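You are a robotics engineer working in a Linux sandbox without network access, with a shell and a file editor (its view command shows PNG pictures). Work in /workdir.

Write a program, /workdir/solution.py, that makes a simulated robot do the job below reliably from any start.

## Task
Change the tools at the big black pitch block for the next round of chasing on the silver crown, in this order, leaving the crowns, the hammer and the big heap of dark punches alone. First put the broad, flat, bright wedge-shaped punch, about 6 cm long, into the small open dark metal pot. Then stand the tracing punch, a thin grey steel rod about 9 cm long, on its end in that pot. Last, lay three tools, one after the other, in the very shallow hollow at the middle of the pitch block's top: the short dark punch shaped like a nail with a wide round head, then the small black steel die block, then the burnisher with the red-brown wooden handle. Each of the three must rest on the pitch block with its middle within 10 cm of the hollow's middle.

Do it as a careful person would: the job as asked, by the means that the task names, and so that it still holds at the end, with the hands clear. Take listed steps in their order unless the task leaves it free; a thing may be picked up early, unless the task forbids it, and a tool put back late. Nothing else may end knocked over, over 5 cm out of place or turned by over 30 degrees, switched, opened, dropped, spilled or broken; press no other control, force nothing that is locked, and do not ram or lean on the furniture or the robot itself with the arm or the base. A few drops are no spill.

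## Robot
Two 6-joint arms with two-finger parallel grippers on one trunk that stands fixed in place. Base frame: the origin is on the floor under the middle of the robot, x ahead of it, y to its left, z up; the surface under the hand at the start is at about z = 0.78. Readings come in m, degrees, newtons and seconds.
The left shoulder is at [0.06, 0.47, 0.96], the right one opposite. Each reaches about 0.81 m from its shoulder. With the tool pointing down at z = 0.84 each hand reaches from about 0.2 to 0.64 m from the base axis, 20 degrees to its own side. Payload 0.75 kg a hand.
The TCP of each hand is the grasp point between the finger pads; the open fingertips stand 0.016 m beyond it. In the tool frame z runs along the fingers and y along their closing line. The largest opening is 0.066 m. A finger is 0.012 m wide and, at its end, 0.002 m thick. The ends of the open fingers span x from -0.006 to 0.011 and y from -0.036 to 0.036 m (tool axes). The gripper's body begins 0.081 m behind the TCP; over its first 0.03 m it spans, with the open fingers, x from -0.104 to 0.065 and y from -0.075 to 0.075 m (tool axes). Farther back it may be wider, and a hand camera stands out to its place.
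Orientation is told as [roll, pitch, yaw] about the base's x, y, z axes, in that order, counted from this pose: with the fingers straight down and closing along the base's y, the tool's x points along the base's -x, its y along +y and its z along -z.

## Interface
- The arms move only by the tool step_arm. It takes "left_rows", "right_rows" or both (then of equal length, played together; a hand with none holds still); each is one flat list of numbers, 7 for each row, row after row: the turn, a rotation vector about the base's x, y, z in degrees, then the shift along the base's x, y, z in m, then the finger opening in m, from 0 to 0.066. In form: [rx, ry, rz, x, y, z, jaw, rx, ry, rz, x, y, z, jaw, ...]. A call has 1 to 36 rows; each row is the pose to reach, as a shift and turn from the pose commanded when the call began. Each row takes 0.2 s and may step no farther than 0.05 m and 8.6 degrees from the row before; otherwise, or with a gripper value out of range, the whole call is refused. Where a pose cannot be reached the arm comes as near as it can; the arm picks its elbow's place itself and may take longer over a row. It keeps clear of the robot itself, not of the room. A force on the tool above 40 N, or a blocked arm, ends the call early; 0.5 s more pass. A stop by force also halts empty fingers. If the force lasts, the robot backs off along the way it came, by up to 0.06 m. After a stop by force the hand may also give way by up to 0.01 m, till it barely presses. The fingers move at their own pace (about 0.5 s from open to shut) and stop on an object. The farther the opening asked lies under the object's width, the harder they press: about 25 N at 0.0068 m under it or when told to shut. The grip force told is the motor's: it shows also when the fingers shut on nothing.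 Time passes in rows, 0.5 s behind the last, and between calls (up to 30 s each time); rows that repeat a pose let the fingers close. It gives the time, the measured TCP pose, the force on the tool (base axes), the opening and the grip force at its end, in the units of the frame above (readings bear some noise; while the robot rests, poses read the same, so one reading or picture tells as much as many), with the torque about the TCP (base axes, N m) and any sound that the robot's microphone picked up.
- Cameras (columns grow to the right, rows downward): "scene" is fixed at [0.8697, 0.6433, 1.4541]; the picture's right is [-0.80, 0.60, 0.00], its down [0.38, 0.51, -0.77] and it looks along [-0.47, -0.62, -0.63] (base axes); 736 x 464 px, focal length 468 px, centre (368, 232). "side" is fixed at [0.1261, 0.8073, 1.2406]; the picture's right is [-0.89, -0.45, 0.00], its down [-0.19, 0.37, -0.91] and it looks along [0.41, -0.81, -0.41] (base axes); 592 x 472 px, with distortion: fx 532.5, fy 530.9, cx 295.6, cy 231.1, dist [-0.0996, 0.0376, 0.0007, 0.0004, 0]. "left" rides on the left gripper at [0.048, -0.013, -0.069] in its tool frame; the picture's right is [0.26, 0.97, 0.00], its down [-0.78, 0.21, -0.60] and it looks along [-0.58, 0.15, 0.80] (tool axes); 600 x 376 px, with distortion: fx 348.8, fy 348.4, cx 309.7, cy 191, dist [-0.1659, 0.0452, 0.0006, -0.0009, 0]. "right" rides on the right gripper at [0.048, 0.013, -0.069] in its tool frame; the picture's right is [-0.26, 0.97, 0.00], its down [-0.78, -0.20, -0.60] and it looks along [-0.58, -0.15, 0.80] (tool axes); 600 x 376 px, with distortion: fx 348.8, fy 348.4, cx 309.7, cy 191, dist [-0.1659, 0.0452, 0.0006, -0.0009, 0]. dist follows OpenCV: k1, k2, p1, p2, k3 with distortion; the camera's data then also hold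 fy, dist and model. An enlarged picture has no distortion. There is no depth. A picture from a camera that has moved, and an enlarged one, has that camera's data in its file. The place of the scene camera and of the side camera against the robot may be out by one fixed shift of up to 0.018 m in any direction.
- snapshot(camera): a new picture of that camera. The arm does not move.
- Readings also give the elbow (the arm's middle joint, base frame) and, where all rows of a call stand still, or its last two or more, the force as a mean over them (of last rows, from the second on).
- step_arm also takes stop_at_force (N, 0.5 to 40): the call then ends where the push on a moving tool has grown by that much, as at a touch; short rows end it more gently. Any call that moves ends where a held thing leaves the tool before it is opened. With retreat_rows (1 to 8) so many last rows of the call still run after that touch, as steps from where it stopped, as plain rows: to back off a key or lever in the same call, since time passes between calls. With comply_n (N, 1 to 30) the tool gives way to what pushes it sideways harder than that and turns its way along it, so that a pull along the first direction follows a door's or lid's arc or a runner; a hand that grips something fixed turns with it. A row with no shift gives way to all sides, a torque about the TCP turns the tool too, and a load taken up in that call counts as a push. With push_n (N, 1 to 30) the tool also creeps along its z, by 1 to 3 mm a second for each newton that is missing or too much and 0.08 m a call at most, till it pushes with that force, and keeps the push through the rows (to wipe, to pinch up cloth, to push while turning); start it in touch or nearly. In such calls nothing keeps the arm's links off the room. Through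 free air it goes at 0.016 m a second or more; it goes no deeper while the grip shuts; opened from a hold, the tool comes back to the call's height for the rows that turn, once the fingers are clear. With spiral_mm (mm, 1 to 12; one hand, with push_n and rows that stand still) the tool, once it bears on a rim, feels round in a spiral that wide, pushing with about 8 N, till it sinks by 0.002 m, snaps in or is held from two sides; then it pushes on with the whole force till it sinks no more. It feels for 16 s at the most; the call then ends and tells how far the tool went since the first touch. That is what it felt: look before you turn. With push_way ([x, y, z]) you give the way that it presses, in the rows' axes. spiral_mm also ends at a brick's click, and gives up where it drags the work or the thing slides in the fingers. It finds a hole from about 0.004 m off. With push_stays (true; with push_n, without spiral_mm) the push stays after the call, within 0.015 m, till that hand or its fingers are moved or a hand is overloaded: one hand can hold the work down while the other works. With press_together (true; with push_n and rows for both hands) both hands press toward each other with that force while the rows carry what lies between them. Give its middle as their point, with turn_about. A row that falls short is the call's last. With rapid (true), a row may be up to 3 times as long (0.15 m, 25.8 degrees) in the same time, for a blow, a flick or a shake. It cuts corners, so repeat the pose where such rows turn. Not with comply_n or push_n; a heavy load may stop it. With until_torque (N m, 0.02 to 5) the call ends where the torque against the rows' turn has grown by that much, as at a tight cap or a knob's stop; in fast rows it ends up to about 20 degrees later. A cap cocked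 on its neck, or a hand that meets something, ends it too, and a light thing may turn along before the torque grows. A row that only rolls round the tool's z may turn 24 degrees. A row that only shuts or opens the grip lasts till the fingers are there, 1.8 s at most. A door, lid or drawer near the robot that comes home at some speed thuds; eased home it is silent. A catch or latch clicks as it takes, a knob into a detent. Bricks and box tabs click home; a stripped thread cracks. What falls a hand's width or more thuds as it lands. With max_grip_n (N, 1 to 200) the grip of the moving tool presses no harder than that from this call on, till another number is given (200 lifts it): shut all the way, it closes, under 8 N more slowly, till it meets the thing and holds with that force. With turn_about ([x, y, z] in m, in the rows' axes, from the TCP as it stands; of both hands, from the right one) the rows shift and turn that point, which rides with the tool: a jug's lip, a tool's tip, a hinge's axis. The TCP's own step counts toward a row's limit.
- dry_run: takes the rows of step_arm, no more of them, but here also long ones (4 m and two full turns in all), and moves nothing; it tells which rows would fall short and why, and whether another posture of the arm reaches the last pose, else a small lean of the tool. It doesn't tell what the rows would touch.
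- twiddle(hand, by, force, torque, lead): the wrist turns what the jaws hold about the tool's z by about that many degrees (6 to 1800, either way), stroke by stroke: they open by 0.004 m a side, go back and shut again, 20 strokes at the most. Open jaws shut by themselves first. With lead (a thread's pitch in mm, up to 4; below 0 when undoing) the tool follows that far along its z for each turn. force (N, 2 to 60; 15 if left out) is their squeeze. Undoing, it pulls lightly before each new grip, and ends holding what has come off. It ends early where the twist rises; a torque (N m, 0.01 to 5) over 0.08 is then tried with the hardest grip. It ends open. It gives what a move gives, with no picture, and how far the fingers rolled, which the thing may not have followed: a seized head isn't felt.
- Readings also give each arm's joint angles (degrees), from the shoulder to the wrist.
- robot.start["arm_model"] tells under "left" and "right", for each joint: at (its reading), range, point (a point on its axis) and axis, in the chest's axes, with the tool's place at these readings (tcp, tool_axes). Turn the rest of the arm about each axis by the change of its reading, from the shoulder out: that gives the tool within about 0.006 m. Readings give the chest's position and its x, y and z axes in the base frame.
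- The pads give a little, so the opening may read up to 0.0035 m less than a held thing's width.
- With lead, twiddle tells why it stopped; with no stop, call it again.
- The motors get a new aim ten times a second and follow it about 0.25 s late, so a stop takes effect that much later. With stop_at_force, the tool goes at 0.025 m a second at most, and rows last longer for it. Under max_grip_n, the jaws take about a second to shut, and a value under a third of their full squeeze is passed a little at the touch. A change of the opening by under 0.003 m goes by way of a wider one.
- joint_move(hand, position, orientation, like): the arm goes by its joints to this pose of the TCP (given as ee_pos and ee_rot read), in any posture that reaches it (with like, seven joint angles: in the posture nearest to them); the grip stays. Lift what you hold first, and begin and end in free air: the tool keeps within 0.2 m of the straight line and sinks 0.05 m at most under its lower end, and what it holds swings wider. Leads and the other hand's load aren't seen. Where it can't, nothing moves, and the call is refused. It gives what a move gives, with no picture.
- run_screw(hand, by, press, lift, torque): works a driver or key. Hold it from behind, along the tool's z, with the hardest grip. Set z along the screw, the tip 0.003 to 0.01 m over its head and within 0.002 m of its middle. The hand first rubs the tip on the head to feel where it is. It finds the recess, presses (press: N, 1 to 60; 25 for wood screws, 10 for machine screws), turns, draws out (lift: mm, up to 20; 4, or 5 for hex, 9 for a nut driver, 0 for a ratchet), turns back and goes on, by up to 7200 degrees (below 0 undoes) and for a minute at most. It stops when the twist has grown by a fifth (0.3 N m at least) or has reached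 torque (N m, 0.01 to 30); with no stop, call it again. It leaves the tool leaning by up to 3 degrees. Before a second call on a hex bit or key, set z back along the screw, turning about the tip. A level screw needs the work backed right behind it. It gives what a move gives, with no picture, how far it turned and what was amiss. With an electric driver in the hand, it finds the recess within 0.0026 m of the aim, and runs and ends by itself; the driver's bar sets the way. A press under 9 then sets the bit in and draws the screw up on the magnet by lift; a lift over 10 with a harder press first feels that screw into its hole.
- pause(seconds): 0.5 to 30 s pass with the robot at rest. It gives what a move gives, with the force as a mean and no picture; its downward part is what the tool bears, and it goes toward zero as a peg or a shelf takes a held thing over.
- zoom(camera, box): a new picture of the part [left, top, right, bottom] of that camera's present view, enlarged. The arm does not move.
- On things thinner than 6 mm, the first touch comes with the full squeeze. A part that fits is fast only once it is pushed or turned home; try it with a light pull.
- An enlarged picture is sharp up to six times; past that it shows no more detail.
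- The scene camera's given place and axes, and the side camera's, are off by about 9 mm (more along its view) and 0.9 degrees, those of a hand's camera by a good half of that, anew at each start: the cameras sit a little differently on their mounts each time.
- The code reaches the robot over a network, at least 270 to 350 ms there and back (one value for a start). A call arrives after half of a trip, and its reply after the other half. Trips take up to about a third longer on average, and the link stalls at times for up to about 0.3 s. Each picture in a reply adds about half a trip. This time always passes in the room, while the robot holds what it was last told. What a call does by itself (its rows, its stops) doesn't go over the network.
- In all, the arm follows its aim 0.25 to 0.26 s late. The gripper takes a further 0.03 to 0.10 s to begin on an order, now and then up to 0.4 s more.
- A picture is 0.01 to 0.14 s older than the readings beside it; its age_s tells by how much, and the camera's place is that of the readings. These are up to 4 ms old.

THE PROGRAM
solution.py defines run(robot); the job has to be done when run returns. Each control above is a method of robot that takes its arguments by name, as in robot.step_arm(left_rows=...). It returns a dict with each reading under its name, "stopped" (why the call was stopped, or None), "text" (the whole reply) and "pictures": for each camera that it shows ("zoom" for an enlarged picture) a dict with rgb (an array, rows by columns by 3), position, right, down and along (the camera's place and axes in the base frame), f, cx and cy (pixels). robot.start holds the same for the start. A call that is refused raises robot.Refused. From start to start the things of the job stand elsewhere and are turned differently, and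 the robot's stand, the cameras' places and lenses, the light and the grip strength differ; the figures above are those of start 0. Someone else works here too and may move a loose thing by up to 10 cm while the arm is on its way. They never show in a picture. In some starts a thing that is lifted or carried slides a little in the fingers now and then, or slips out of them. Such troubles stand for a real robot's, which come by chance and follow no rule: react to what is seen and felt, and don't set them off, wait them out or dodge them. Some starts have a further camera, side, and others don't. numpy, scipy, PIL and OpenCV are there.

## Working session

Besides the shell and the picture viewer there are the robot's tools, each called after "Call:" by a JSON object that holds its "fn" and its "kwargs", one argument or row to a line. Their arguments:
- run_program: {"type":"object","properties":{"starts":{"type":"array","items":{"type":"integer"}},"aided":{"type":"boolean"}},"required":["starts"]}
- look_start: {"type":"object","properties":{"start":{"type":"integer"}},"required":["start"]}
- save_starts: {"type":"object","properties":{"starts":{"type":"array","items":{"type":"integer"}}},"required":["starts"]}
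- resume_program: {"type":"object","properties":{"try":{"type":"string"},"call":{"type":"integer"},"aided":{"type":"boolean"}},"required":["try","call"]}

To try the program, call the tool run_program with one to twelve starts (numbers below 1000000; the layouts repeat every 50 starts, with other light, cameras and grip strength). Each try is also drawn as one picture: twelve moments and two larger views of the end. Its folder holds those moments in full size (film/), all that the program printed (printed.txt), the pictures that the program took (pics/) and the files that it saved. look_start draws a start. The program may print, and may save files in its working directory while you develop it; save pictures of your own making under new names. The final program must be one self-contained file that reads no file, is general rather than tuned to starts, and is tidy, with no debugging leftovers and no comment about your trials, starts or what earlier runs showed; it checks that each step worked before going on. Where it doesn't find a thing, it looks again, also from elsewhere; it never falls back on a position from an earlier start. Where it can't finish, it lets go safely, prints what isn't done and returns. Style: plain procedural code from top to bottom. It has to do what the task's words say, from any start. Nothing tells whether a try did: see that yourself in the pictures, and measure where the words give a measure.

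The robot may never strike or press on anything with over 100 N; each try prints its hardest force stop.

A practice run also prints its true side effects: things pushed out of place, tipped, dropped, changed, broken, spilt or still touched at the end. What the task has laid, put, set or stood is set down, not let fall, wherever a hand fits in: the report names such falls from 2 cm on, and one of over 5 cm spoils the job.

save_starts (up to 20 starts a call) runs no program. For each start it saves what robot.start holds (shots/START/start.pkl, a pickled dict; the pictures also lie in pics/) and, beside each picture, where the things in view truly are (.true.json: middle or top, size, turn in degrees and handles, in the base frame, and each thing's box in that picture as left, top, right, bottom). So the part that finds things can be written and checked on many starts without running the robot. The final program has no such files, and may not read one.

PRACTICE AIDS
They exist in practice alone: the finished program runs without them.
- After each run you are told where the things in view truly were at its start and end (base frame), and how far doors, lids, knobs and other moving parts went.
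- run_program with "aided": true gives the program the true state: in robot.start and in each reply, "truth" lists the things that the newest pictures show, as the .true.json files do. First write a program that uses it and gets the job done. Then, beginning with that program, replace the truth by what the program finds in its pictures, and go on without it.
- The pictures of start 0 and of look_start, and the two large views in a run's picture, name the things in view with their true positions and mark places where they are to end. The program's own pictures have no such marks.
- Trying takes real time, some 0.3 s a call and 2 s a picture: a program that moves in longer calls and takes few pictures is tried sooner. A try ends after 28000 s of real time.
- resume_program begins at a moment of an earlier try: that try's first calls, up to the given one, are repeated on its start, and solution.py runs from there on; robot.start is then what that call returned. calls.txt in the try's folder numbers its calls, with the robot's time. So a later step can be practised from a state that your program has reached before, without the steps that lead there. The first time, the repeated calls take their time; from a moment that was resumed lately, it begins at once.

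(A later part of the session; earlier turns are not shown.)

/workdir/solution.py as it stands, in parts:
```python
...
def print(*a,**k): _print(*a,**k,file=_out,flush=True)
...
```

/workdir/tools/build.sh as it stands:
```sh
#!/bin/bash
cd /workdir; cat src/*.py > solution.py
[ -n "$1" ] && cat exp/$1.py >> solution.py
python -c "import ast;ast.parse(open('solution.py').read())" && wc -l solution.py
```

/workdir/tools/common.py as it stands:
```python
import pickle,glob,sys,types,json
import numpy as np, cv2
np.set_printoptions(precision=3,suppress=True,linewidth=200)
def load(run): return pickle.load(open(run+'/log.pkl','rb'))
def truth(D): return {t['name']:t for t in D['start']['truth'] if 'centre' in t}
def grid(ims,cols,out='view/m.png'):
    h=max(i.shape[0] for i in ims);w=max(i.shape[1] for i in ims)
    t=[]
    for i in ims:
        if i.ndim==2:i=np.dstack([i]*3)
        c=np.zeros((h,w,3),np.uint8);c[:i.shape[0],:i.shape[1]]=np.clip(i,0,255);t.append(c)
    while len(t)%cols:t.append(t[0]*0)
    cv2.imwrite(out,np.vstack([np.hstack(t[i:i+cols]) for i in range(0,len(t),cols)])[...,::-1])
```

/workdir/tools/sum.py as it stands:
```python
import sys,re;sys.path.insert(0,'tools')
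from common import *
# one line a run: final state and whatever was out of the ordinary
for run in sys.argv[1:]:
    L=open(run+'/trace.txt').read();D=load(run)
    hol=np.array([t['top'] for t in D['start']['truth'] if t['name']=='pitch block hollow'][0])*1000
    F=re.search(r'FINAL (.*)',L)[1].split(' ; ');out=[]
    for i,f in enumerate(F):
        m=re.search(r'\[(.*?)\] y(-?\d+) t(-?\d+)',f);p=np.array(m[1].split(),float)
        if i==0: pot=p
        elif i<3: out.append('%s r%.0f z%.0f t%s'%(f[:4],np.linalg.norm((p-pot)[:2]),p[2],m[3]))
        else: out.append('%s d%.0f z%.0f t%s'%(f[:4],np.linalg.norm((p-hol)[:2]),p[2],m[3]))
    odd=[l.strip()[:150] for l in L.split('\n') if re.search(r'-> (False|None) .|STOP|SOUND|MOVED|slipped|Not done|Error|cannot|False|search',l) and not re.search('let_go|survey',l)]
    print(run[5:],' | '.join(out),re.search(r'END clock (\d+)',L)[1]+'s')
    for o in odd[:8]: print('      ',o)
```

Call:
{"fn": "run_program", "kwargs": {
  "starts": [47,391,392,375,381],
  "aided": true
}}

```text
start 47: the program ran to its end; ended at 428 s after 217 calls; force stops 0; side effects: none; picture: runs/054_start47/film.png
truly, at the start (base frame, m): broad punch middle [0.53, 0.13, 0.854], turned -90.0 degrees; punch pot middle [0.784, 0.406, 0.807], turned 140.0 degrees; tracing punch middle [0.49, 0.01, 0.854], turned -90.0 degrees; punch pot top [0.784, 0.406, 0.784], turned 140.0 degrees; doming punch middle [0.573, 0.426, 0.785], turned 22.0 degrees; pitch block hollow top [0.605, 0.072, 0.842], turned 90.0 degrees; steel die block middle [0.45, 0.409, 0.788], turned 59.0 degrees; burnisher middle [0.77, -0.276, 0.788], turned 4.0 degrees; pitch block middle [0.568, 0.073, 0.819], turned 90.0 degrees; middle left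 upper drawer middle [0.527, -0.125, 0.637], slid to 0.0 (shut 0.0, open 0.34)
truly, at the end (base frame, m): broad punch middle [0.794, 0.405, 0.812], turned 170.0 degrees; punch pot middle [0.781, 0.407, 0.807], turned 140.0 degrees; tracing punch middle [0.761, 0.421, 0.824], turned -29.0 degrees; punch pot top [0.781, 0.407, 0.784], turned 140.0 degrees; doming punch middle [0.579, 0.079, 0.847], turned 121.0 degrees; pitch block hollow top [0.605, 0.072, 0.842], turned 90.0 degrees; steel die block middle [0.611, 0.139, 0.85], turned 150.0 degrees; burnisher middle [0.59, 0.016, 0.862], turned 46.0 degrees; scale tare button middle [0.644, 0.585, 0.799], slid to -0.0 (shut 0.0, open 0.002)
truly, parts that move: middle left upper drawer slides from 0 (shut) to 340 (open) mm: 0 at the start, 0 to 0 on the way, 0 at the end; scale tare button slides from 0 (shut) to 2 (open) mm: -0 at the start, -0 to -0 on the way, -0 at the end; far left upper drawer slides from 0 (shut) to 340 (open) mm: 0 at the start, 0 to 0 on the way, 0 at the end

start 391: the program ran to its end; ended at 428 s after 218 calls; force stops 0; side effects: none; picture: runs/054_start391/film.png
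truly, at the start (base frame, m): broad punch middle [0.53, 0.13, 0.854], turned -90.0 degrees; punch pot middle [0.681, 0.488, 0.807], turned -159.0 degrees; tracing punch middle [0.49, 0.01, 0.854], turned -90.0 degrees; punch pot top [0.681, 0.488, 0.784], turned -159.0 degrees; doming punch middle [0.563, 0.457, 0.785], turned -5.0 degrees; pitch block hollow top [0.605, 0.072, 0.842], turned 90.0 degrees; steel die block middle [0.465, 0.414, 0.788], turned -127.0 degrees; burnisher middle [0.603, -0.306, 0.788], turned 118.0 degrees; pitch block middle [0.568, 0.073, 0.819], turned 90.0 degrees; silver offcut middle [0.594, 0.105, 0.843], turned 90.0 degrees; middle left upper drawer middle [0.527, -0.125, 0.637], slid to 0.0 (shut 0.0, open 0.34)
truly, at the end (base frame, m): broad punch middle [0.698, 0.478, 0.815], turned 154.0 degrees; punch pot middle [0.68, 0.488, 0.807], turned -159.0 degrees; tracing punch middle [0.658, 0.5, 0.824], turned -32.0 degrees; punch pot top [0.68, 0.488, 0.784], turned -159.0 degrees; doming punch middle [0.596, 0.061, 0.847], turned -29.0 degrees; pitch block hollow top [0.605, 0.072, 0.842], turned 90.0 degrees; steel die block middle [0.617, 0.139, 0.85], turned -119.0 degrees; burnisher middle [0.575, 0.013, 0.872], turned 32.0 degrees; scale tare button middle [0.644, 0.585, 0.799], slid to -0.0 (shut 0.0, open 0.002)
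truly, parts that move: middle left upper drawer slides from 0 (shut) to 340 (open) mm: 0 at the start, 0 to 0 on the way, 0 at the end; scale tare button slides from 0 (shut) to 2 (open) mm: -0 at the start, -0 to -0 on the way, -0 at the end; far left upper drawer slides from 0 (shut) to 340 (open) mm: 0 at the start, 0 to 0 on the way, 0 at the end

start 392: the program ran to its end; ended at 418 s after 217 calls; force stops 0; side effects: none; picture: runs/054_start392/film.png
truly, at the start (base frame, m): broad punch middle [0.48, 0.13, 0.854], turned -90.0 degrees; punch pot middle [0.744, 0.465, 0.807], turned 66.0 degrees; tracing punch middle [0.44, 0.01, 0.854], turned -90.0 degrees; punch pot top [0.744, 0.465, 0.784], turned 66.0 degrees; doming punch middle [0.452, 0.459, 0.785], turned 128.0 degrees; pitch block hollow top [0.555, 0.072, 0.842], turned 90.0 degrees; steel die block middle [0.336, 0.392, 0.788], turned -100.0 degrees; burnisher middle [0.534, -0.269, 0.788], turned 161.0 degrees; pitch block middle [0.518, 0.073, 0.819], turned 90.0 degrees; silver offcut middle [0.544, 0.105, 0.843], turned 90.0 degrees; scale tare button middle [0.594, 0.585, 0.799], slid to -0.0 (shut 0.0, open 0.002); middle left upper drawer middle [0.477, -0.125, 0.637], slid to 0.0 (shut 0.0, open 0.34); far left upper drawer middle [0.477, 0.445, 0.637], slid to 0.0 (shut 0.0, open 0.34)
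truly, at the end (base frame, m): broad punch middle [0.756, 0.459, 0.813], turned 156.0 degrees; punch pot middle [0.741, 0.466, 0.807], turned 65.0 degrees; tracing punch middle [0.719, 0.479, 0.824], turned -28.0 degrees; punch pot top [0.741, 0.466, 0.784], turned 65.0 degrees; doming punch middle [0.546, 0.062, 0.847], turned 136.0 degrees; pitch block hollow top [0.555, 0.072, 0.842], turned 90.0 degrees; steel die block middle [0.565, 0.139, 0.85], turned 136.0 degrees; burnisher middle [0.532, 0.008, 0.866], turned 30.0 degrees; scale tare button middle [0.594, 0.585, 0.799], slid to -0.0 (shut 0.0, open 0.002); silver offcut middle [0.544, 0.105, 0.843], turned 90.0 degrees
truly, parts that move: scale tare button slides from 0 (shut) to 2 (open) mm: -0 at the start, -0 to -0 on the way, -0 at the end; middle left upper drawer slides from 0 (shut) to 340 (open) mm: 0 at the start, 0 to 0 on the way, 0 at the end; far left upper drawer slides from 0 (shut) to 340 (open) mm: 0 at the start, 0 to 0 on the way, 0 at the end

start 375: the program ran to its end; ended at 397 s after 213 calls; force stops 0; side effects: none; picture: runs/054_start375/film.png
truly, at the start (base frame, m): broad punch middle [0.48, 0.13, 0.854], turned -90.0 degrees; punch pot middle [0.759, 0.427, 0.807], turned -155.0 degrees; tracing punch middle [0.44, 0.01, 0.854], turned -90.0 degrees; punch pot top [0.759, 0.427, 0.784], turned -155.0 degrees; doming punch middle [0.412, 0.366, 0.785], turned -36.0 degrees; pitch block hollow top [0.555, 0.072, 0.842], turned 90.0 degrees; steel die block middle [0.387, 0.449, 0.788], turned 75.0 degrees; burnisher middle [0.528, -0.313, 0.788], turned 5.0 degrees; pitch block middle [0.518, 0.073, 0.819], turned 90.0 degrees; silver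 offcut middle [0.544, 0.105, 0.843], turned 90.0 degrees; scale tare button middle [0.594, 0.585, 0.799], slid to -0.0 (shut 0.0, open 0.002); middle left upper drawer middle [0.477, -0.125, 0.637], slid to 0.0 (shut 0.0, open 0.34)
truly, at the end (base frame, m): broad punch middle [0.773, 0.429, 0.814], turned -170.0 degrees; punch pot middle [0.755, 0.425, 0.807], turned -155.0 degrees; tracing punch middle [0.732, 0.416, 0.824], turned 13.0 degrees; punch pot top [0.755, 0.425, 0.784], turned -155.0 degrees; doming punch middle [0.549, 0.056, 0.847], turned -31.0 degrees; pitch block hollow top [0.555, 0.072, 0.842], turned 90.0 degrees; steel die block middle [0.571, 0.136, 0.85], turned 134.0 degrees; burnisher middle [0.554, 0.009, 0.863], turned 34.0 degrees; scale tare button middle [0.594, 0.585, 0.799], slid to -0.0 (shut 0.0, open 0.002); silver offcut middle [0.544, 0.105, 0.843], turned 90.0 degrees
truly, parts that move: scale tare button slides from 0 (shut) to 2 (open) mm: -0 at the start, -0 to -0 on the way, -0 at the end; middle left upper drawer slides from 0 (shut) to 340 (open) mm: 0 at the start, 0 to 0 on the way, 0 at the end

start 381: the program ran to its end; ended at 434 s after 233 calls; force stops 0; side effects: none; picture: runs/054_start381/film.png
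truly, at the start (base frame, m): broad punch middle [0.48, 0.13, 0.854], turned -90.0 degrees; punch pot middle [0.577, 0.431, 0.807], turned 37.0 degrees; tracing punch middle [0.44, 0.01, 0.854], turned -90.0 degrees; punch pot top [0.577, 0.431, 0.784], turned 37.0 degrees; doming punch middle [0.499, 0.45, 0.785], turned 141.0 degrees; pitch block hollow top [0.555, 0.072, 0.842], turned 90.0 degrees; steel die block middle [0.348, 0.464, 0.788], turned 14.0 degrees; burnisher middle [0.643, -0.299, 0.788], turned -85.0 degrees; pitch block middle [0.518, 0.073, 0.819], turned 90.0 degrees; scale tare button middle [0.594, 0.585, 0.799], slid to -0.0 (shut 0.0, open 0.002)
truly, at the end (base frame, m): broad punch middle [0.582, 0.424, 0.812], turned 124.0 degrees; punch pot middle [0.574, 0.436, 0.807], turned 36.0 degrees; tracing punch middle [0.564, 0.457, 0.824], turned -60.0 degrees; punch pot top [0.574, 0.436, 0.784], turned 36.0 degrees; doming punch middle [0.553, 0.061, 0.847], turned 149.0 degrees; pitch block hollow top [0.555, 0.072, 0.842], turned 90.0 degrees; steel die block middle [0.574, 0.13, 0.851], turned 122.0 degrees; burnisher middle [0.557, 0.015, 0.861], turned -148.0 degrees; scale tare button middle [0.594, 0.585, 0.799], slid to -0.0 (shut 0.0, open 0.002); silver offcut middle [0.544, 0.105, 0.843], turned 90.0 degrees
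truly, parts that move: scale tare button slides from 0 (shut) to 2 (open) mm: -0 at the start, -0 to -0 on the way, -0 at the end
```

```bash
cd /workdir && python tools/sum.py runs/054_start*; for r in runs/054_start*; do echo == $r; awk '/plan_pick.*burnisher/{f=1} f' $r/trace.txt | grep -E "plan_pick|INHAND|feel_down|see ->" | tail -n +3 | sed 's/(cpu.*//; s/aim \[[^]]*\]//; s/y\.z[^|h]*//' | cut -c12-190 | head -8; done
```

```text
054_start375 broa r18 z814 t71 | trac r25 z824 t98 | nail d17 z847 t10 | die  d66 z850 t5 | burn d63 z863 t8 396s
054_start381 broa r14 z812 t63 | trac r23 z824 t100 | nail d11 z847 t14 | die  d61 z851 t5 | burn d57 z861 t1 433s
054_start391 broa r21 z815 t78 | trac r25 z824 t99 | nail d14 z847 t12 | die  d68 z850 t4 | burn d66 z872 t10 428s
054_start392 broa r17 z813 t68 | trac r26 z824 t95 | nail d13 z847 t12 | die  d68 z850 t4 | burn d68 z866 t3 418s
054_start47 broa r13 z812 t63 | trac r24 z824 t99 | nail d27 z847 t12 | die  d67 z850 t4 | burn d58 z862 t10 428s
== runs/054_start375
 plan_pick -> obj burnisher right cost 1.8 along -50 tilt 24 head 5 
  feel_down -> True  miss [2.1 0.3 1.2] tilt 24 head 5 
urnisher #193 [-33.6   0.6  26.8] believed [-40.4  -0.   31.2] w 19.4 
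urnisher #195 [-32.8   4.5  27.1] believed [-40.4  -0.   31.2] w 19.4 SLID
  feel_down -> True  miss [-1.5  2.1 15.2] tilt 24 head 30 held [562.8   8.6 866.3] y30 t-1 | true [553.   8. 867.] y31 t2 #203 
urnisher #204 [-32.8   8.9  31.1] believed [-40.4  -0.   31.2] w 27.1 SLID
  see -> True burnisher [565.9   6.2 852.   35.6] sc 0.91 | true [554.   9. 863.] y34 t8 #208 
 see -> True nail punch [556.2  54.7 850.8 -31.9] sc 0.88 0.86 | true [549.  56. 847.] y-31 t10 #210 
== runs/054_start381
 plan_pick -> obj burnisher right cost 4.2 along -5 tilt 37 head 82 
  feel_down -> True  miss [ 2.1  0.4 -0.5] tilt 37 head 82 
urnisher #211 [ 3.5 -5.4 13.5] believed [ 7.5 -0.  12.6] w 15.8 
urnisher #212 [-1.5 -2.8 15.4] believed [ 7.5 -0.  12.6] w 15.8 SLID
  feel_down -> True  miss [-0.9 -0.1  7.2] tilt 36 head 30 held [548.   12.6 857.7] y-149 t0 | true [557.  15. 861.] y-148 t4 #223 
  see -> True burnisher [ 550.7    9.9  851.5 -146.5] sc 0.91 | true [557.  15. 861.] y-148 t1 #228 
 see -> True nail punch [547.9  59.  848.3 149.2] sc 0.85 0.83 | true [553.  61. 847.] y149 t14 #230 
 see -> True die block [569.2 127.9 850.7 123. ] sc 0.89 0.87 | true [574. 130. 851.] y122 t5 #232 
== runs/054_start391
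 plan_pick -> obj burnisher right cost 5.7 along -50 tilt 26 head 97 
  feel_down -> True  miss [ 1.6 -0.  -0.2] tilt 26 head 97 
urnisher #198 [50.  -0.3 31.9] believed [48.4  0.  35.6] w 19.2 
urnisher #199 [45.7 -1.7 34.8] believed [48.4  0.  35.6] w 19.2 SLID
  feel_down -> True  miss [-1.5  0.3 14.9] tilt 24 head 30 held [581.4  12.5 865.9] y30 t-1 | true [579.  13. 866.] y30 t4 #208 
urnisher #209 [50.3 -4.5 27.6] believed [48.4  0.  35.6] w 27.2 SLID
  see -> True burnisher [584.1  10.3 851.9  28.2] sc 0.91 | true [575.  13. 872.] y32 t10 #213 
 see -> True nail punch [596.6  62.1 849.9 -28.9] sc 0.86 0.87 | true [596.  61. 847.] y-29 t12 #215 
== runs/054_start392
 plan_pick -> obj burnisher right cost 5.2 along -20 tilt 26 head 139 
  feel_down -> True  miss [ 1.7 -0.7 -1. ] tilt 26 head 139 
urnisher #195 [22.2  1.6 20.2] believed [21.8  0.  24.2] w 18.4 
urnisher #196 [18.1 -2.2 19.6] believed [21.8  0.  24.2] w 18.4 SLID
  feel_down -> True  miss [ 0.2  0.5 11.7] tilt 24 head 30 held [537.8   8.7 862.5] y30 t-1 | true [532.   9. 867.] y30 t3 #207 
  see -> True burnisher [541.8   3.2 852.1  29. ] sc 0.92 | true [532.   8. 866.] y30 t3 #212 
 see -> True nail punch [549.1  59.6 849.7 135.8] sc 0.90 0.89 | true [546.  62. 847.] y136 t12 #214 
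 see -> True die block [568.8 137.  851.5 135.7] sc 0.87 0.84 | true [565. 139. 850.] y136 t4 #216 
== runs/054_start47
 plan_pick -> obj burnisher right cost 2.0 along -50 tilt 36 head 3 
  feel_down -> True  miss [ 2.4 -0.1  3.8] tilt 36 head 3 
urnisher #198 [-27.1   1.9  35.2] believed [-34.7  -0.   40. ] w 19.4 
  feel_down -> True  miss [-2.1 -0.5 16.7] tilt 36 head 45 held [597.3  18.  867.4] y45 t-0 | true [589.  16. 866.] y46 t3 #207 
urnisher #208 [-28.1   1.5  40.2] believed [-34.7  -0.   40. ] w 27.6 SLID
  see -> True burnisher [600.9  13.6 852.1  49. ] sc 0.89 | true [590.  16. 862.] y46 t10 #212 
 see -> True nail punch [585.3  78.9 850.3 121.9] sc 0.82 0.86 | true [579.  79. 847.] y121 t12 #214 
 see -> True die block [617.5 138.8 853.2 149.5] sc 0.89 0.83 | true [611. 139. 850.] y150 t4 #216 
```

```bash
cd /workdir && tools/build.sh && cp solution.py final_v3.py && rm -rf src_ctx7b && cp -r src src_ctx7b && awk 'length>140{print FNR": "length}' solution.py; diff final_v2.py solution.py | grep '^>'
cat > tools/ends.py <<'E'
"""measures pasted end states: lines 'start pot0x pot0y potx poty bx by bz rx ry rz hx hy nx ny dx dy ux uy' in mm"""
import sys,numpy as np
for l in sys.stdin:
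    if not l.strip(): continue
    s,*v=map(float,l.split());v=np.array(v);d=lambda a,b:np.hypot(*(a-b))
    p0,p,b,r,h,n,di,u=v[0:2],v[2:4],v[4:7],v[7:10],v[10:12],v[12:14],v[14:16],v[16:18]
    print('%d pot moved %.0f | broad r%.0f z%.0f rod r%.0f z%.0f | nail %.0f die %.0f burnisher %.0f'%(s,d(p0,p),d(b[:2],p),b[2],d(r[:2],p),r[2],d(n,h),d(di,h),d(u,h)))
E
```

```text
1213 solution.py
>             for match in group[::-1]:
>                 if match is group[0] or not is_another(job, name, match):
>                     note(job, name, match, np.inf)
> # Where along a tool it may be gripped, the best place first, how wide the jaws come for it, and how wide they part to let it go.
> GRIPS = {"broad punch": ([-0.020], 0.034, 0.026), "tracing punch": ([-0.022], 0.026, 0.024), "nail punch": ([0.001], 0.028, 0.023),
>          "die block": ([0.0], 0.04, 0.032), "burnisher": ([-0.02, -0.005, -0.05], 0.036, 0.027)}
> def grip_pose(thing, along, axes):
>     """The TCP that has the fingertips on the ground on both sides of a lying thing, so far along it."""
>     grip = placed(np.multiply.outer(along, [1, 0, 0]), thing.pose)
>     lowest_corner = carried(np.zeros(3), axes, fingertip_corners(GRIPS[thing.name][1]) - FINGERTIP)[..., 2].min(-1)
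>     depth = ((tip_z - grip[..., 2]) / axes[..., 2, 2])[..., None]
> def hold_of(thing, along, pos, axes):
>     grip = np.array([along, 0, 0])
>     """The arm, the place along a thing and the tool axes for picking it up so that it can be put down well, or None."""
>     thing, (grips, jaw, _) = job.things[name], GRIPS[name]
>     along, quarter, skew, side, tilt, roll = combinations(grips, quarters, skews, range(-30, 31, 10), range(0, 52, 6), [0, 180])
>     pos = grip_pose(thing, along, axes)
>         costs = ((skew / 15) ** 2 + (side / 8) ** 2 + (tilt / 60) ** 2 + 0.2 * (quarter % 180 > 0) + 0.8 * (along != grips[0])
>         some = cheapest(costs, 1000)
>         costs[some] += hand_cost(job, pos[some], axes[some], jaw, points)
>         for i in some[cheapest(costs[some], 400)]:
>             put = plan_put(job, arm, hold_of(thing, along[i], pos[i], axes[i]))
>                 plans.append(SimpleNamespace(cost=costs[i] + put.cost, arm=arm, along=along[i], axes=axes[i]))
>     blocked = False
>             if blocked:
>                 return None
>             blocked = True
>             look_for_neighbours(job, name)
>         elif plan.arm is arm and grasp(job, name, plan, attempt % 2 == 0):
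> def look_for_neighbours(job, name):
>     """Seeks the things around a tool anew, since what seems to be in the way may have been moved or mistaken."""
>     for other, thing in list(job.things.items()):
>         if other != name and length(thing.pose[:2] - job.things[name].pose[:2]) < 0.15:
>             search(job, other, thing.pose, False)
> 
> 
> def grasp(job, name, plan, wary):
>     arm, axes, jaw = plan.arm, plan.axes, GRIPS[name][1]
>     if not travel(job, arm, *hover_pose(grip_pose(job.things[name], plan.along, axes), axes), JAW_OPEN):
>     pos = grip_pose(thing, plan.along, axes)
>         held = hold_of(thing, plan.along, np.r_[arm.pos[:2], pos[2] + 0.7 * FEEL_STEP], arm.axes)
```

Call:
{"fn": "run_program", "kwargs": {
  "starts": [440,441,442,443,444,445,446,447,448,449],
  "aided": false
}}

```text
start 440: the program ran to its end; ended at 454 s after 222 calls; force stops 0; side effects: none; picture: runs/055_start440/film.png
truly, at the start (base frame, m): broad punch middle [0.53, 0.08, 0.854], turned -90.0 degrees; punch pot middle [0.706, 0.36, 0.807], turned 100.0 degrees; tracing punch middle [0.49, -0.04, 0.854], turned -90.0 degrees; punch pot top [0.706, 0.36, 0.784], turned 100.0 degrees; doming punch middle [0.59, 0.366, 0.785], turned 154.0 degrees; pitch block hollow top [0.605, 0.022, 0.842], turned 90.0 degrees; steel die block middle [0.392, 0.349, 0.788], turned -116.0 degrees; burnisher middle [0.603, -0.389, 0.788], turned -38.0 degrees; pitch block middle [0.568, 0.023, 0.819], turned 90.0 degrees
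truly, at the end (base frame, m): broad punch middle [0.713, 0.355, 0.812], turned 140.0 degrees; punch pot middle [0.702, 0.364, 0.807], turned 102.0 degrees; tracing punch middle [0.683, 0.379, 0.824], turned -38.0 degrees; punch pot top [0.702, 0.364, 0.784], turned 102.0 degrees; doming punch middle [0.584, 0.013, 0.847], turned 135.0 degrees; pitch block hollow top [0.605, 0.022, 0.842], turned 90.0 degrees; steel die block middle [0.614, 0.09, 0.85], turned -45.0 degrees; burnisher middle [0.603, -0.031, 0.862], turned 29.0 degrees; scale tare button middle [0.644, 0.535, 0.799], slid to -0.0 (shut 0.0, open 0.002)
truly, parts that move: scale tare button slides from 0 (shut) to 2 (open) mm: -0 at the start, -0 to -0 on the way, -0 at the end; far left upper drawer slides from 0 (shut) to 340 (open) mm: 0 at the start, 0 to 0 on the way, 0 at the end; middle left upper drawer slides from 0 (shut) to 340 (open) mm: 0 at the start, 0 to 0 on the way, 0 at the end
All tools are changed.

start 441: the program ran to its end; ended at 423 s after 219 calls; force stops 0; side effects: none; picture: runs/055_start441/film.png
truly, at the start (base frame, m): broad punch middle [0.53, 0.13, 0.854], turned -90.0 degrees; punch pot middle [0.681, 0.488, 0.807], turned -159.0 degrees; tracing punch middle [0.49, 0.01, 0.854], turned -90.0 degrees; punch pot top [0.681, 0.488, 0.784], turned -159.0 degrees; doming punch middle [0.563, 0.457, 0.785], turned -4.0 degrees; pitch block hollow top [0.605, 0.072, 0.842], turned 90.0 degrees; steel die block middle [0.465, 0.414, 0.788], turned -127.0 degrees; burnisher middle [0.603, -0.306, 0.788], turned 119.0 degrees; pitch block middle [0.568, 0.073, 0.819], turned 90.0 degrees; scale tare button middle [0.644, 0.585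, 0.799], slid to -0.0 (shut 0.0, open 0.002)
truly, at the end (base frame, m): broad punch middle [0.693, 0.478, 0.813], turned 140.0 degrees; punch pot middle [0.68, 0.489, 0.807], turned -159.0 degrees; tracing punch middle [0.663, 0.505, 0.823], turned -43.0 degrees; punch pot top [0.68, 0.489, 0.784], turned -159.0 degrees; doming punch middle [0.593, 0.06, 0.847], turned -31.0 degrees; pitch block hollow top [0.605, 0.072, 0.842], turned 90.0 degrees; steel die block middle [0.614, 0.139, 0.85], turned -120.0 degrees; burnisher middle [0.58, 0.013, 0.866], turned 31.0 degrees; scale tare button middle [0.644, 0.585, 0.799], slid to -0.0 (shut 0.0, open 0.002)
truly, parts that move: scale tare button slides from 0 (shut) to 2 (open) mm: -0 at the start, -0 to -0 on the way, -0 at the end; far left upper drawer slides from 0 (shut) to 340 (open) mm: 0 at the start, 0 to 0 on the way, 0 at the end; middle left upper drawer slides from 0 (shut) to 340 (open) mm: 0 at the start, 0 to 0 on the way, 0 at the end
All tools are changed.

start 442: the program ran to its end; ended at 414 s after 216 calls; force stops 0; side effects: none; picture: runs/055_start442/film.png
truly, at the start (base frame, m): broad punch middle [0.48, 0.13, 0.854], turned -90.0 degrees; punch pot middle [0.744, 0.465, 0.807], turned 66.0 degrees; tracing punch middle [0.44, 0.01, 0.854], turned -90.0 degrees; punch pot top [0.744, 0.465, 0.784], turned 66.0 degrees; doming punch middle [0.452, 0.459, 0.785], turned 128.0 degrees; pitch block hollow top [0.555, 0.072, 0.842], turned 90.0 degrees; steel die block middle [0.336, 0.392, 0.788], turned -100.0 degrees; burnisher middle [0.534, -0.269, 0.788], turned 161.0 degrees; pitch block middle [0.518, 0.073, 0.819], turned 90.0 degrees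; silver offcut middle [0.544, 0.105, 0.843], turned 90.0 degrees; scale tare button middle [0.594, 0.585, 0.799], slid to -0.0 (shut 0.0, open 0.002)
truly, at the end (base frame, m): broad punch middle [0.756, 0.46, 0.813], turned 157.0 degrees; punch pot middle [0.741, 0.466, 0.807], turned 65.0 degrees; tracing punch middle [0.721, 0.479, 0.824], turned -33.0 degrees; punch pot top [0.741, 0.466, 0.784], turned 65.0 degrees; doming punch middle [0.544, 0.062, 0.847], turned 135.0 degrees; pitch block hollow top [0.555, 0.072, 0.842], turned 90.0 degrees; steel die block middle [0.565, 0.142, 0.85], turned -45.0 degrees; burnisher middle [0.532, 0.01, 0.866], turned 30.0 degrees; scale tare button middle [0.594, 0.585, 0.799], slid to -0.0 (shut 0.0, open 0.002); silver offcut middle [0.544, 0.105, 0.843], turned 90.0 degrees
truly, parts that move: scale tare button slides from 0 (shut) to 2 (open) mm: -0 at the start, -0 to -0 on the way, -0 at the end
All tools are changed.

start 443: the program ran to its end; ended at 417 s after 212 calls; force stops 0; side effects: none; picture: runs/055_start443/film.png
truly, at the start (base frame, m): broad punch middle [0.43, 0.08, 0.854], turned -90.0 degrees; punch pot middle [0.668, 0.43, 0.807], turned 126.0 degrees; tracing punch middle [0.39, -0.04, 0.854], turned -90.0 degrees; punch pot top [0.668, 0.43, 0.784], turned 126.0 degrees; doming punch middle [0.49, 0.313, 0.785], turned -45.0 degrees; pitch block hollow top [0.505, 0.022, 0.842], turned 90.0 degrees; steel die block middle [0.369, 0.425, 0.788], turned -61.0 degrees; burnisher middle [0.508, -0.42, 0.788], turned -149.0 degrees; pitch block middle [0.468, 0.023, 0.819], turned 90.0 degrees; silver offcut middle [0.494, 0.055, 0.843], turned 90.0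 degrees; scale tare button middle [0.544, 0.535, 0.799], slid to -0.0 (shut 0.0, open 0.002)
truly, at the end (base frame, m): broad punch middle [0.674, 0.424, 0.812], turned 135.0 degrees; punch pot middle [0.665, 0.434, 0.807], turned 127.0 degrees; tracing punch middle [0.649, 0.453, 0.824], turned -51.0 degrees; punch pot top [0.665, 0.434, 0.784], turned 127.0 degrees; doming punch middle [0.505, 0.01, 0.847], turned -45.0 degrees; pitch block hollow top [0.505, 0.022, 0.842], turned 90.0 degrees; steel die block middle [0.516, 0.091, 0.85], turned -30.0 degrees; burnisher middle [0.502, -0.042, 0.863], turned 15.0 degrees; scale tare button middle [0.544, 0.535, 0.799], slid to -0.0 (shut 0.0, open 0.002); scale middle [0.63, 0.59, 0.789], turned -90.0 degrees
truly, parts that move: scale tare button slides from 0 (shut) to 2 (open) mm: -0 at the start, -0 to -0 on the way, -0 at the end
All tools are changed.

start 444: the program ran to its end; ended at 431 s after 233 calls; force stops 0; side effects: none; picture: runs/055_start444/film.png
truly, at the start (base frame, m): broad punch middle [0.48, 0.03, 0.854], turned -90.0 degrees; punch pot middle [0.501, 0.377, 0.807], turned -173.0 degrees; tracing punch middle [0.44, -0.09, 0.854], turned -90.0 degrees; punch pot top [0.501, 0.377, 0.784], turned -173.0 degrees; doming punch middle [0.523, 0.283, 0.785], turned -143.0 degrees; pitch block hollow top [0.555, -0.028, 0.842], turned 90.0 degrees; steel die block middle [0.414, 0.296, 0.788], turned 87.0 degrees; burnisher middle [0.591, -0.459, 0.788], turned -166.0 degrees; pitch block middle [0.518, -0.027, 0.819], turned 90.0 degrees; silver offcut middle [0.544, 0.005, 0.843], turned 90.0 degrees; middle left upper drawer middle [0.477, -0.225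, 0.637], slid to 0.0 (shut 0.0, open 0.34)
truly, at the end (base frame, m): broad punch middle [0.512, 0.38, 0.812], turned -160.0 degrees; punch pot middle [0.499, 0.375, 0.807], turned -173.0 degrees; tracing punch middle [0.481, 0.359, 0.824], turned 46.0 degrees; punch pot top [0.499, 0.375, 0.784], turned -173.0 degrees; doming punch middle [0.532, -0.047, 0.847], turned -52.0 degrees; pitch block hollow top [0.555, -0.028, 0.842], turned 90.0 degrees; steel die block middle [0.568, 0.034, 0.85], turned 44.0 degrees; burnisher middle [0.552, -0.093, 0.861], turned -151.0 degrees; scale tare button middle [0.594, 0.485, 0.799], slid to -0.0 (shut 0.0, open 0.002); far left upper drawer middle [0.477, 0.345, 0.637], slid to 0.0 (shut 0.0, open 0.34); scale middle [0.68, 0.54, 0.789], turned -90.0 degrees
truly, parts that move: middle left upper drawer slides from 0 (shut) to 340 (open) mm: 0 at the start, 0 to 0 on the way, 0 at the end; scale tare button slides from 0 (shut) to 2 (open) mm: -0 at the start, -0 to -0 on the way, -0 at the end; far left upper drawer slides from 0 (shut) to 340 (open) mm: 0 at the start, 0 to 0 on the way, 0 at the end; far left lower drawer slides from 0 (shut) to 340 (open) mm: 0 at the start, 0 to 0 on the way, 0 at the end; middle left lower drawer slides from 0 (shut) to 340 (open) mm: 0 at the start, 0 to 0 on the way, 0 at the end
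All tools are changed.

start 445: the program ran to its end; ended at 432 s after 218 calls; force stops 0; side effects: none; picture: runs/055_start445/film.png
truly, at the start (base frame, m): broad punch middle [0.48, 0.03, 0.854], turned -90.0 degrees; punch pot middle [0.649, 0.349, 0.807], turned -48.0 degrees; tracing punch middle [0.44, -0.09, 0.854], turned -90.0 degrees; punch pot top [0.649, 0.349, 0.784], turned -48.0 degrees; doming punch middle [0.523, 0.3, 0.785], turned 172.0 degrees; pitch block hollow top [0.555, -0.028, 0.842], turned 90.0 degrees; steel die block middle [0.364, 0.325, 0.788], turned 139.0 degrees; burnisher middle [0.535, -0.459, 0.788], turned 114.0 degrees; pitch block middle [0.518, -0.027, 0.819], turned 90.0 degrees; silver offcut middle [0.544, 0.005, 0.843], turned 90.0 degrees; middle left upper drawer middle [0.477, -0.225, 0.637], slid to 0.0 (shut 0.0, open 0.34)
truly, at the end (base frame, m): broad punch middle [0.654, 0.343, 0.812], turned 138.0 degrees; punch pot middle [0.644, 0.352, 0.807], turned -48.0 degrees; tracing punch middle [0.624, 0.366, 0.824], turned -48.0 degrees; punch pot top [0.644, 0.352, 0.784], turned -48.0 degrees; doming punch middle [0.529, -0.03, 0.847], turned 132.0 degrees; pitch block hollow top [0.555, -0.028, 0.842], turned 90.0 degrees; steel die block middle [0.566, 0.038, 0.85], turned -135.0 degrees; burnisher middle [0.551, -0.082, 0.863], turned 31.0 degrees; scale tare button middle [0.594, 0.485, 0.799], slid to -0.0 (shut 0.0, open 0.002); scale middle [0.68, 0.54, 0.789], turned -90.0 degrees
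truly, parts that move: middle left upper drawer slides from 0 (shut) to 340 (open) mm: 0 at the start, 0 to 0 on the way, 0 at the end; scale tare button slides from 0 (shut) to 2 (open) mm: -0 at the start, -0 to -0 on the way, -0 at the end; far left upper drawer slides from 0 (shut) to 340 (open) mm: 0 at the start, 0 to 0 on the way, 0 at the end
All tools are changed.

start 446: the program ran to its end; ended at 442 s after 223 calls; force stops 0; side effects: none; picture: runs/055_start446/film.png
truly, at the start (base frame, m): broad punch middle [0.43, 0.03, 0.854], turned -90.0 degrees; punch pot middle [0.521, 0.357, 0.807], turned -127.0 degrees; tracing punch middle [0.39, -0.09, 0.854], turned -90.0 degrees; punch pot top [0.521, 0.357, 0.784], turned -127.0 degrees; doming punch middle [0.353, 0.362, 0.785], turned -85.0 degrees; pitch block hollow top [0.505, -0.028, 0.842], turned 90.0 degrees; steel die block middle [0.313, 0.377, 0.788], turned 73.0 degrees; burnisher middle [0.488, -0.546, 0.788], turned -142.0 degrees; pitch block middle [0.468, -0.027, 0.819], turned 90.0 degrees; silver offcut middle [0.494, 0.005, 0.843], turned 90.0 degrees; scale tare button middle [0.544, 0.485, 0.799], slid to -0.0 (shut 0.0, open 0.002); scale middle [0.63, 0.54, 0.789], turned -90.0 degrees
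truly, at the end (base frame, m): broad punch middle [0.529, 0.344, 0.813], turned 115.0 degrees; punch pot middle [0.522, 0.358, 0.807], turned -127.0 degrees; tracing punch middle [0.529, 0.381, 0.824], turned -102.0 degrees; punch pot top [0.522, 0.358, 0.784], turned -127.0 degrees; doming punch middle [0.504, -0.038, 0.847], turned 134.0 degrees; pitch block hollow top [0.505, -0.028, 0.842], turned 90.0 degrees; steel die block middle [0.515, 0.042, 0.85], turned 134.0 degrees; burnisher middle [0.502, -0.087, 0.862], turned 15.0 degrees; scale tare button middle [0.544, 0.485, 0.799], slid to -0.0 (shut 0.0, open 0.002); scale middle [0.63, 0.54, 0.789], turned -90.0 degrees
truly, parts that move: scale tare button slides from 0 (shut) to 2 (open) mm: -0 at the start, -0 to -0 on the way, -0 at the end
All tools are changed.

start 447: the program ran to its end; ended at 423 s after 213 calls; force stops 0; side effects: none; picture: runs/055_start447/film.png
truly, at the start (base frame, m): broad punch middle [0.53, 0.13, 0.854], turned -90.0 degrees; punch pot middle [0.784, 0.406, 0.807], turned 140.0 degrees; tracing punch middle [0.49, 0.01, 0.854], turned -90.0 degrees; punch pot top [0.784, 0.406, 0.784], turned 140.0 degrees; doming punch middle [0.573, 0.426, 0.785], turned 22.0 degrees; pitch block hollow top [0.605, 0.072, 0.842], turned 90.0 degrees; steel die block middle [0.45, 0.409, 0.788], turned 59.0 degrees; burnisher middle [0.77, -0.276, 0.788], turned 4.0 degrees; pitch block middle [0.568, 0.073, 0.819], turned 90.0 degrees; silver offcut middle [0.594, 0.105, 0.843], turned 90.0 degrees
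truly, at the end (base frame, m): broad punch middle [0.793, 0.402, 0.812], turned 155.0 degrees; punch pot middle [0.781, 0.407, 0.807], turned 139.0 degrees; tracing punch middle [0.76, 0.419, 0.824], turned -28.0 degrees; punch pot top [0.781, 0.407, 0.784], turned 139.0 degrees; doming punch middle [0.577, 0.077, 0.847], turned 119.0 degrees; pitch block hollow top [0.605, 0.072, 0.842], turned 90.0 degrees; steel die block middle [0.621, 0.138, 0.85], turned 151.0 degrees; burnisher middle [0.602, 0.019, 0.862], turned 45.0 degrees
truly, parts that move: scale tare button slides from 0 (shut) to 2 (open) mm: -0 at the start, -0 to -0 on the way, -0 at the end; far left upper drawer slides from 0 (shut) to 340 (open) mm: 0 at the start, 0 to 0 on the way, 0 at the end; middle left upper drawer slides from 0 (shut) to 340 (open) mm: 0 at the start, 0 to 0 on the way, 0 at the end
All tools are changed.

start 448: the program ran to its end; ended at 437 s after 230 calls; force stops 0; side effects: none; picture: runs/055_start448/film.png
truly, at the start (base frame, m): broad punch middle [0.43, 0.13, 0.854], turned -90.0 degrees; punch pot middle [0.629, 0.488, 0.807], turned 20.0 degrees; tracing punch middle [0.39, 0.01, 0.854], turned -90.0 degrees; punch pot top [0.629, 0.488, 0.784], turned 20.0 degrees; doming punch middle [0.379, 0.443, 0.785], turned -104.0 degrees; pitch block hollow top [0.505, 0.072, 0.842], turned 90.0 degrees; steel die block middle [0.285, 0.409, 0.788], turned 133.0 degrees; burnisher middle [0.565, -0.381, 0.788], turned -60.0 degrees; scale tare button middle [0.544, 0.585, 0.799], slid to -0.0 (shut 0.0, open 0.002); pointed punch middle [0.675, -0.681, 0.782], turned 135.0 degrees; green plastic cap middle [0.723, -0.615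, 0.785], turned -111.0 degrees; round punch middle [0.737, -0.579, 0.782], turned -99.0 degrees; liner punch middle [0.705, -0.658, 0.783], turned 162.0 degrees; scale middle [0.63, 0.64, 0.789], turned -90.0 degrees; round punch middle [0.746, -0.581, 0.784], turned -97.0 degrees; liner punch middle [0.725, -0.641, 0.783], turned -113.0 degrees
truly, at the end (base frame, m): broad punch middle [0.638, 0.493, 0.812], turned -146.0 degrees; punch pot middle [0.626, 0.485, 0.807], turned 21.0 degrees; tracing punch middle [0.611, 0.467, 0.824], turned 36.0 degrees; punch pot top [0.626, 0.485, 0.784], turned 21.0 degrees; doming punch middle [0.507, 0.062, 0.848], turned -14.0 degrees; pitch block hollow top [0.505, 0.072, 0.842], turned 90.0 degrees; steel die block middle [0.522, 0.137, 0.85], turned -45.0 degrees; burnisher middle [0.502, 0.011, 0.863], turned 30.0 degrees; scale tare button middle [0.544, 0.585, 0.799], slid to -0.0 (shut 0.0, open 0.002); silver offcut middle [0.494, 0.105, 0.843], turned 90.0 degrees; scale middle [0.63, 0.64, 0.789], turned -90.0 degrees
truly, parts that move: scale tare button slides from 0 (shut) to 2 (open) mm: -0 at the start, -0 to -0 on the way, -0 at the end
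All tools are changed.

start 449: the program ran to its end; ended at 451 s after 223 calls; force stops 0; side effects: none; picture: runs/055_start449/film.png
truly, at the start (base frame, m): broad punch middle [0.53, 0.03, 0.854], turned -90.0 degrees; punch pot middle [0.711, 0.383, 0.807], turned -97.0 degrees; tracing punch middle [0.49, -0.09, 0.854], turned -90.0 degrees; punch pot top [0.711, 0.383, 0.784], turned -97.0 degrees; doming punch middle [0.51, 0.35, 0.785], turned -84.0 degrees; pitch block hollow top [0.605, -0.028, 0.842], turned 90.0 degrees; steel die block middle [0.463, 0.29, 0.788], turned -167.0 degrees; burnisher middle [0.711, -0.531, 0.788], turned -66.0 degrees; pitch block middle [0.568, -0.027, 0.819], turned 90.0 degrees; silver offcut middle [0.594, 0.005, 0.843], turned 90.0 degrees; middle left upper drawer middle [0.527, -0.225, 0.637], slid to 0.0 (shut 0.0, open 0.34)
truly, at the end (base frame, m): broad punch middle [0.721, 0.389, 0.813], turned -150.0 degrees; punch pot middle [0.707, 0.381, 0.807], turned -98.0 degrees; tracing punch middle [0.685, 0.369, 0.824], turned 34.0 degrees; punch pot top [0.707, 0.381, 0.784], turned -98.0 degrees; doming punch middle [0.58, -0.03, 0.847], turned 130.0 degrees; pitch block hollow top [0.605, -0.028, 0.842], turned 90.0 degrees; steel die block middle [0.577, 0.035, 0.852], turned 116.0 degrees; burnisher middle [0.599, -0.074, 0.862], turned 31.0 degrees; scale tare button middle [0.644, 0.485, 0.799], slid to -0.0 (shut 0.0, open 0.002)
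truly, parts that move: middle left upper drawer slides from 0 (shut) to 340 (open) mm: 0 at the start, 0 to 0 on the way, 0 at the end; scale tare button slides from 0 (shut) to 2 (open) mm: -0 at the start, -0 to -0 on the way, -0 at the end; far left upper drawer slides from 0 (shut) to 340 (open) mm: 0 at the start, 0 to 0 on the way, 0 at the end
All tools are changed.
```

```bash
cd /workdir && python tools/ends.py <<'E' | tee -a v3_results.txt
440 706 360 702 364 713 355 812 683 379 824 605 22 584 13 614 90 603 -31
441 681 488 680 489 693 478 813 663 505 823 605 72 593 60 614 139 580 13
442 744 465 741 466 756 460 813 721 479 824 555 72 544 62 565 142 532 10
443 668 430 665 434 674 424 812 649 453 824 505 22 505 10 516 91 502 -42
444 501 377 499 375 512 380 812 481 359 824 555 -28 532 -47 568 34 552 -93
445 649 349 644 352 654 343 812 624 366 824 555 -28 529 -30 566 38 551 -82
446 521 357 522 358 529 344 813 529 381 824 505 -28 504 -38 515 42 502 -87
447 784 406 781 407 793 402 812 760 419 824 605 72 577 77 621 138 602 19
448 629 488 626 485 638 493 812 611 467 824 505 72 507 62 522 137 502 11
449 711 383 707 381 721 389 813 685 369 824 605 -28 580 -30 577 35 599 -74
E
```

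```text
440 pot moved 6 | broad r14 z812 rod r24 z824 | nail 23 die 69 burnisher 53
441 pot moved 1 | broad r17 z813 rod r23 z823 | nail 17 die 68 burnisher 64
442 pot moved 3 | broad r16 z813 rod r24 z824 | nail 15 die 71 burnisher 66
443 pot moved 5 | broad r13 z812 rod r25 z824 | nail 12 die 70 burnisher 64
444 pot moved 3 | broad r14 z812 rod r24 z824 | nail 30 die 63 burnisher 65
445 pot moved 6 | broad r13 z812 rod r24 z824 | nail 26 die 67 burnisher 54
446 pot moved 1 | broad r16 z813 rod r24 z824 | nail 10 die 71 burnisher 59
447 pot moved 3 | broad r13 z812 rod r24 z824 | nail 28 die 68 burnisher 53
448 pot moved 4 | broad r14 z812 rod r23 z824 | nail 10 die 67 burnisher 61
449 pot moved 4 | broad r16 z813 rod r25 z824 | nail 25 die 69 burnisher 46
```

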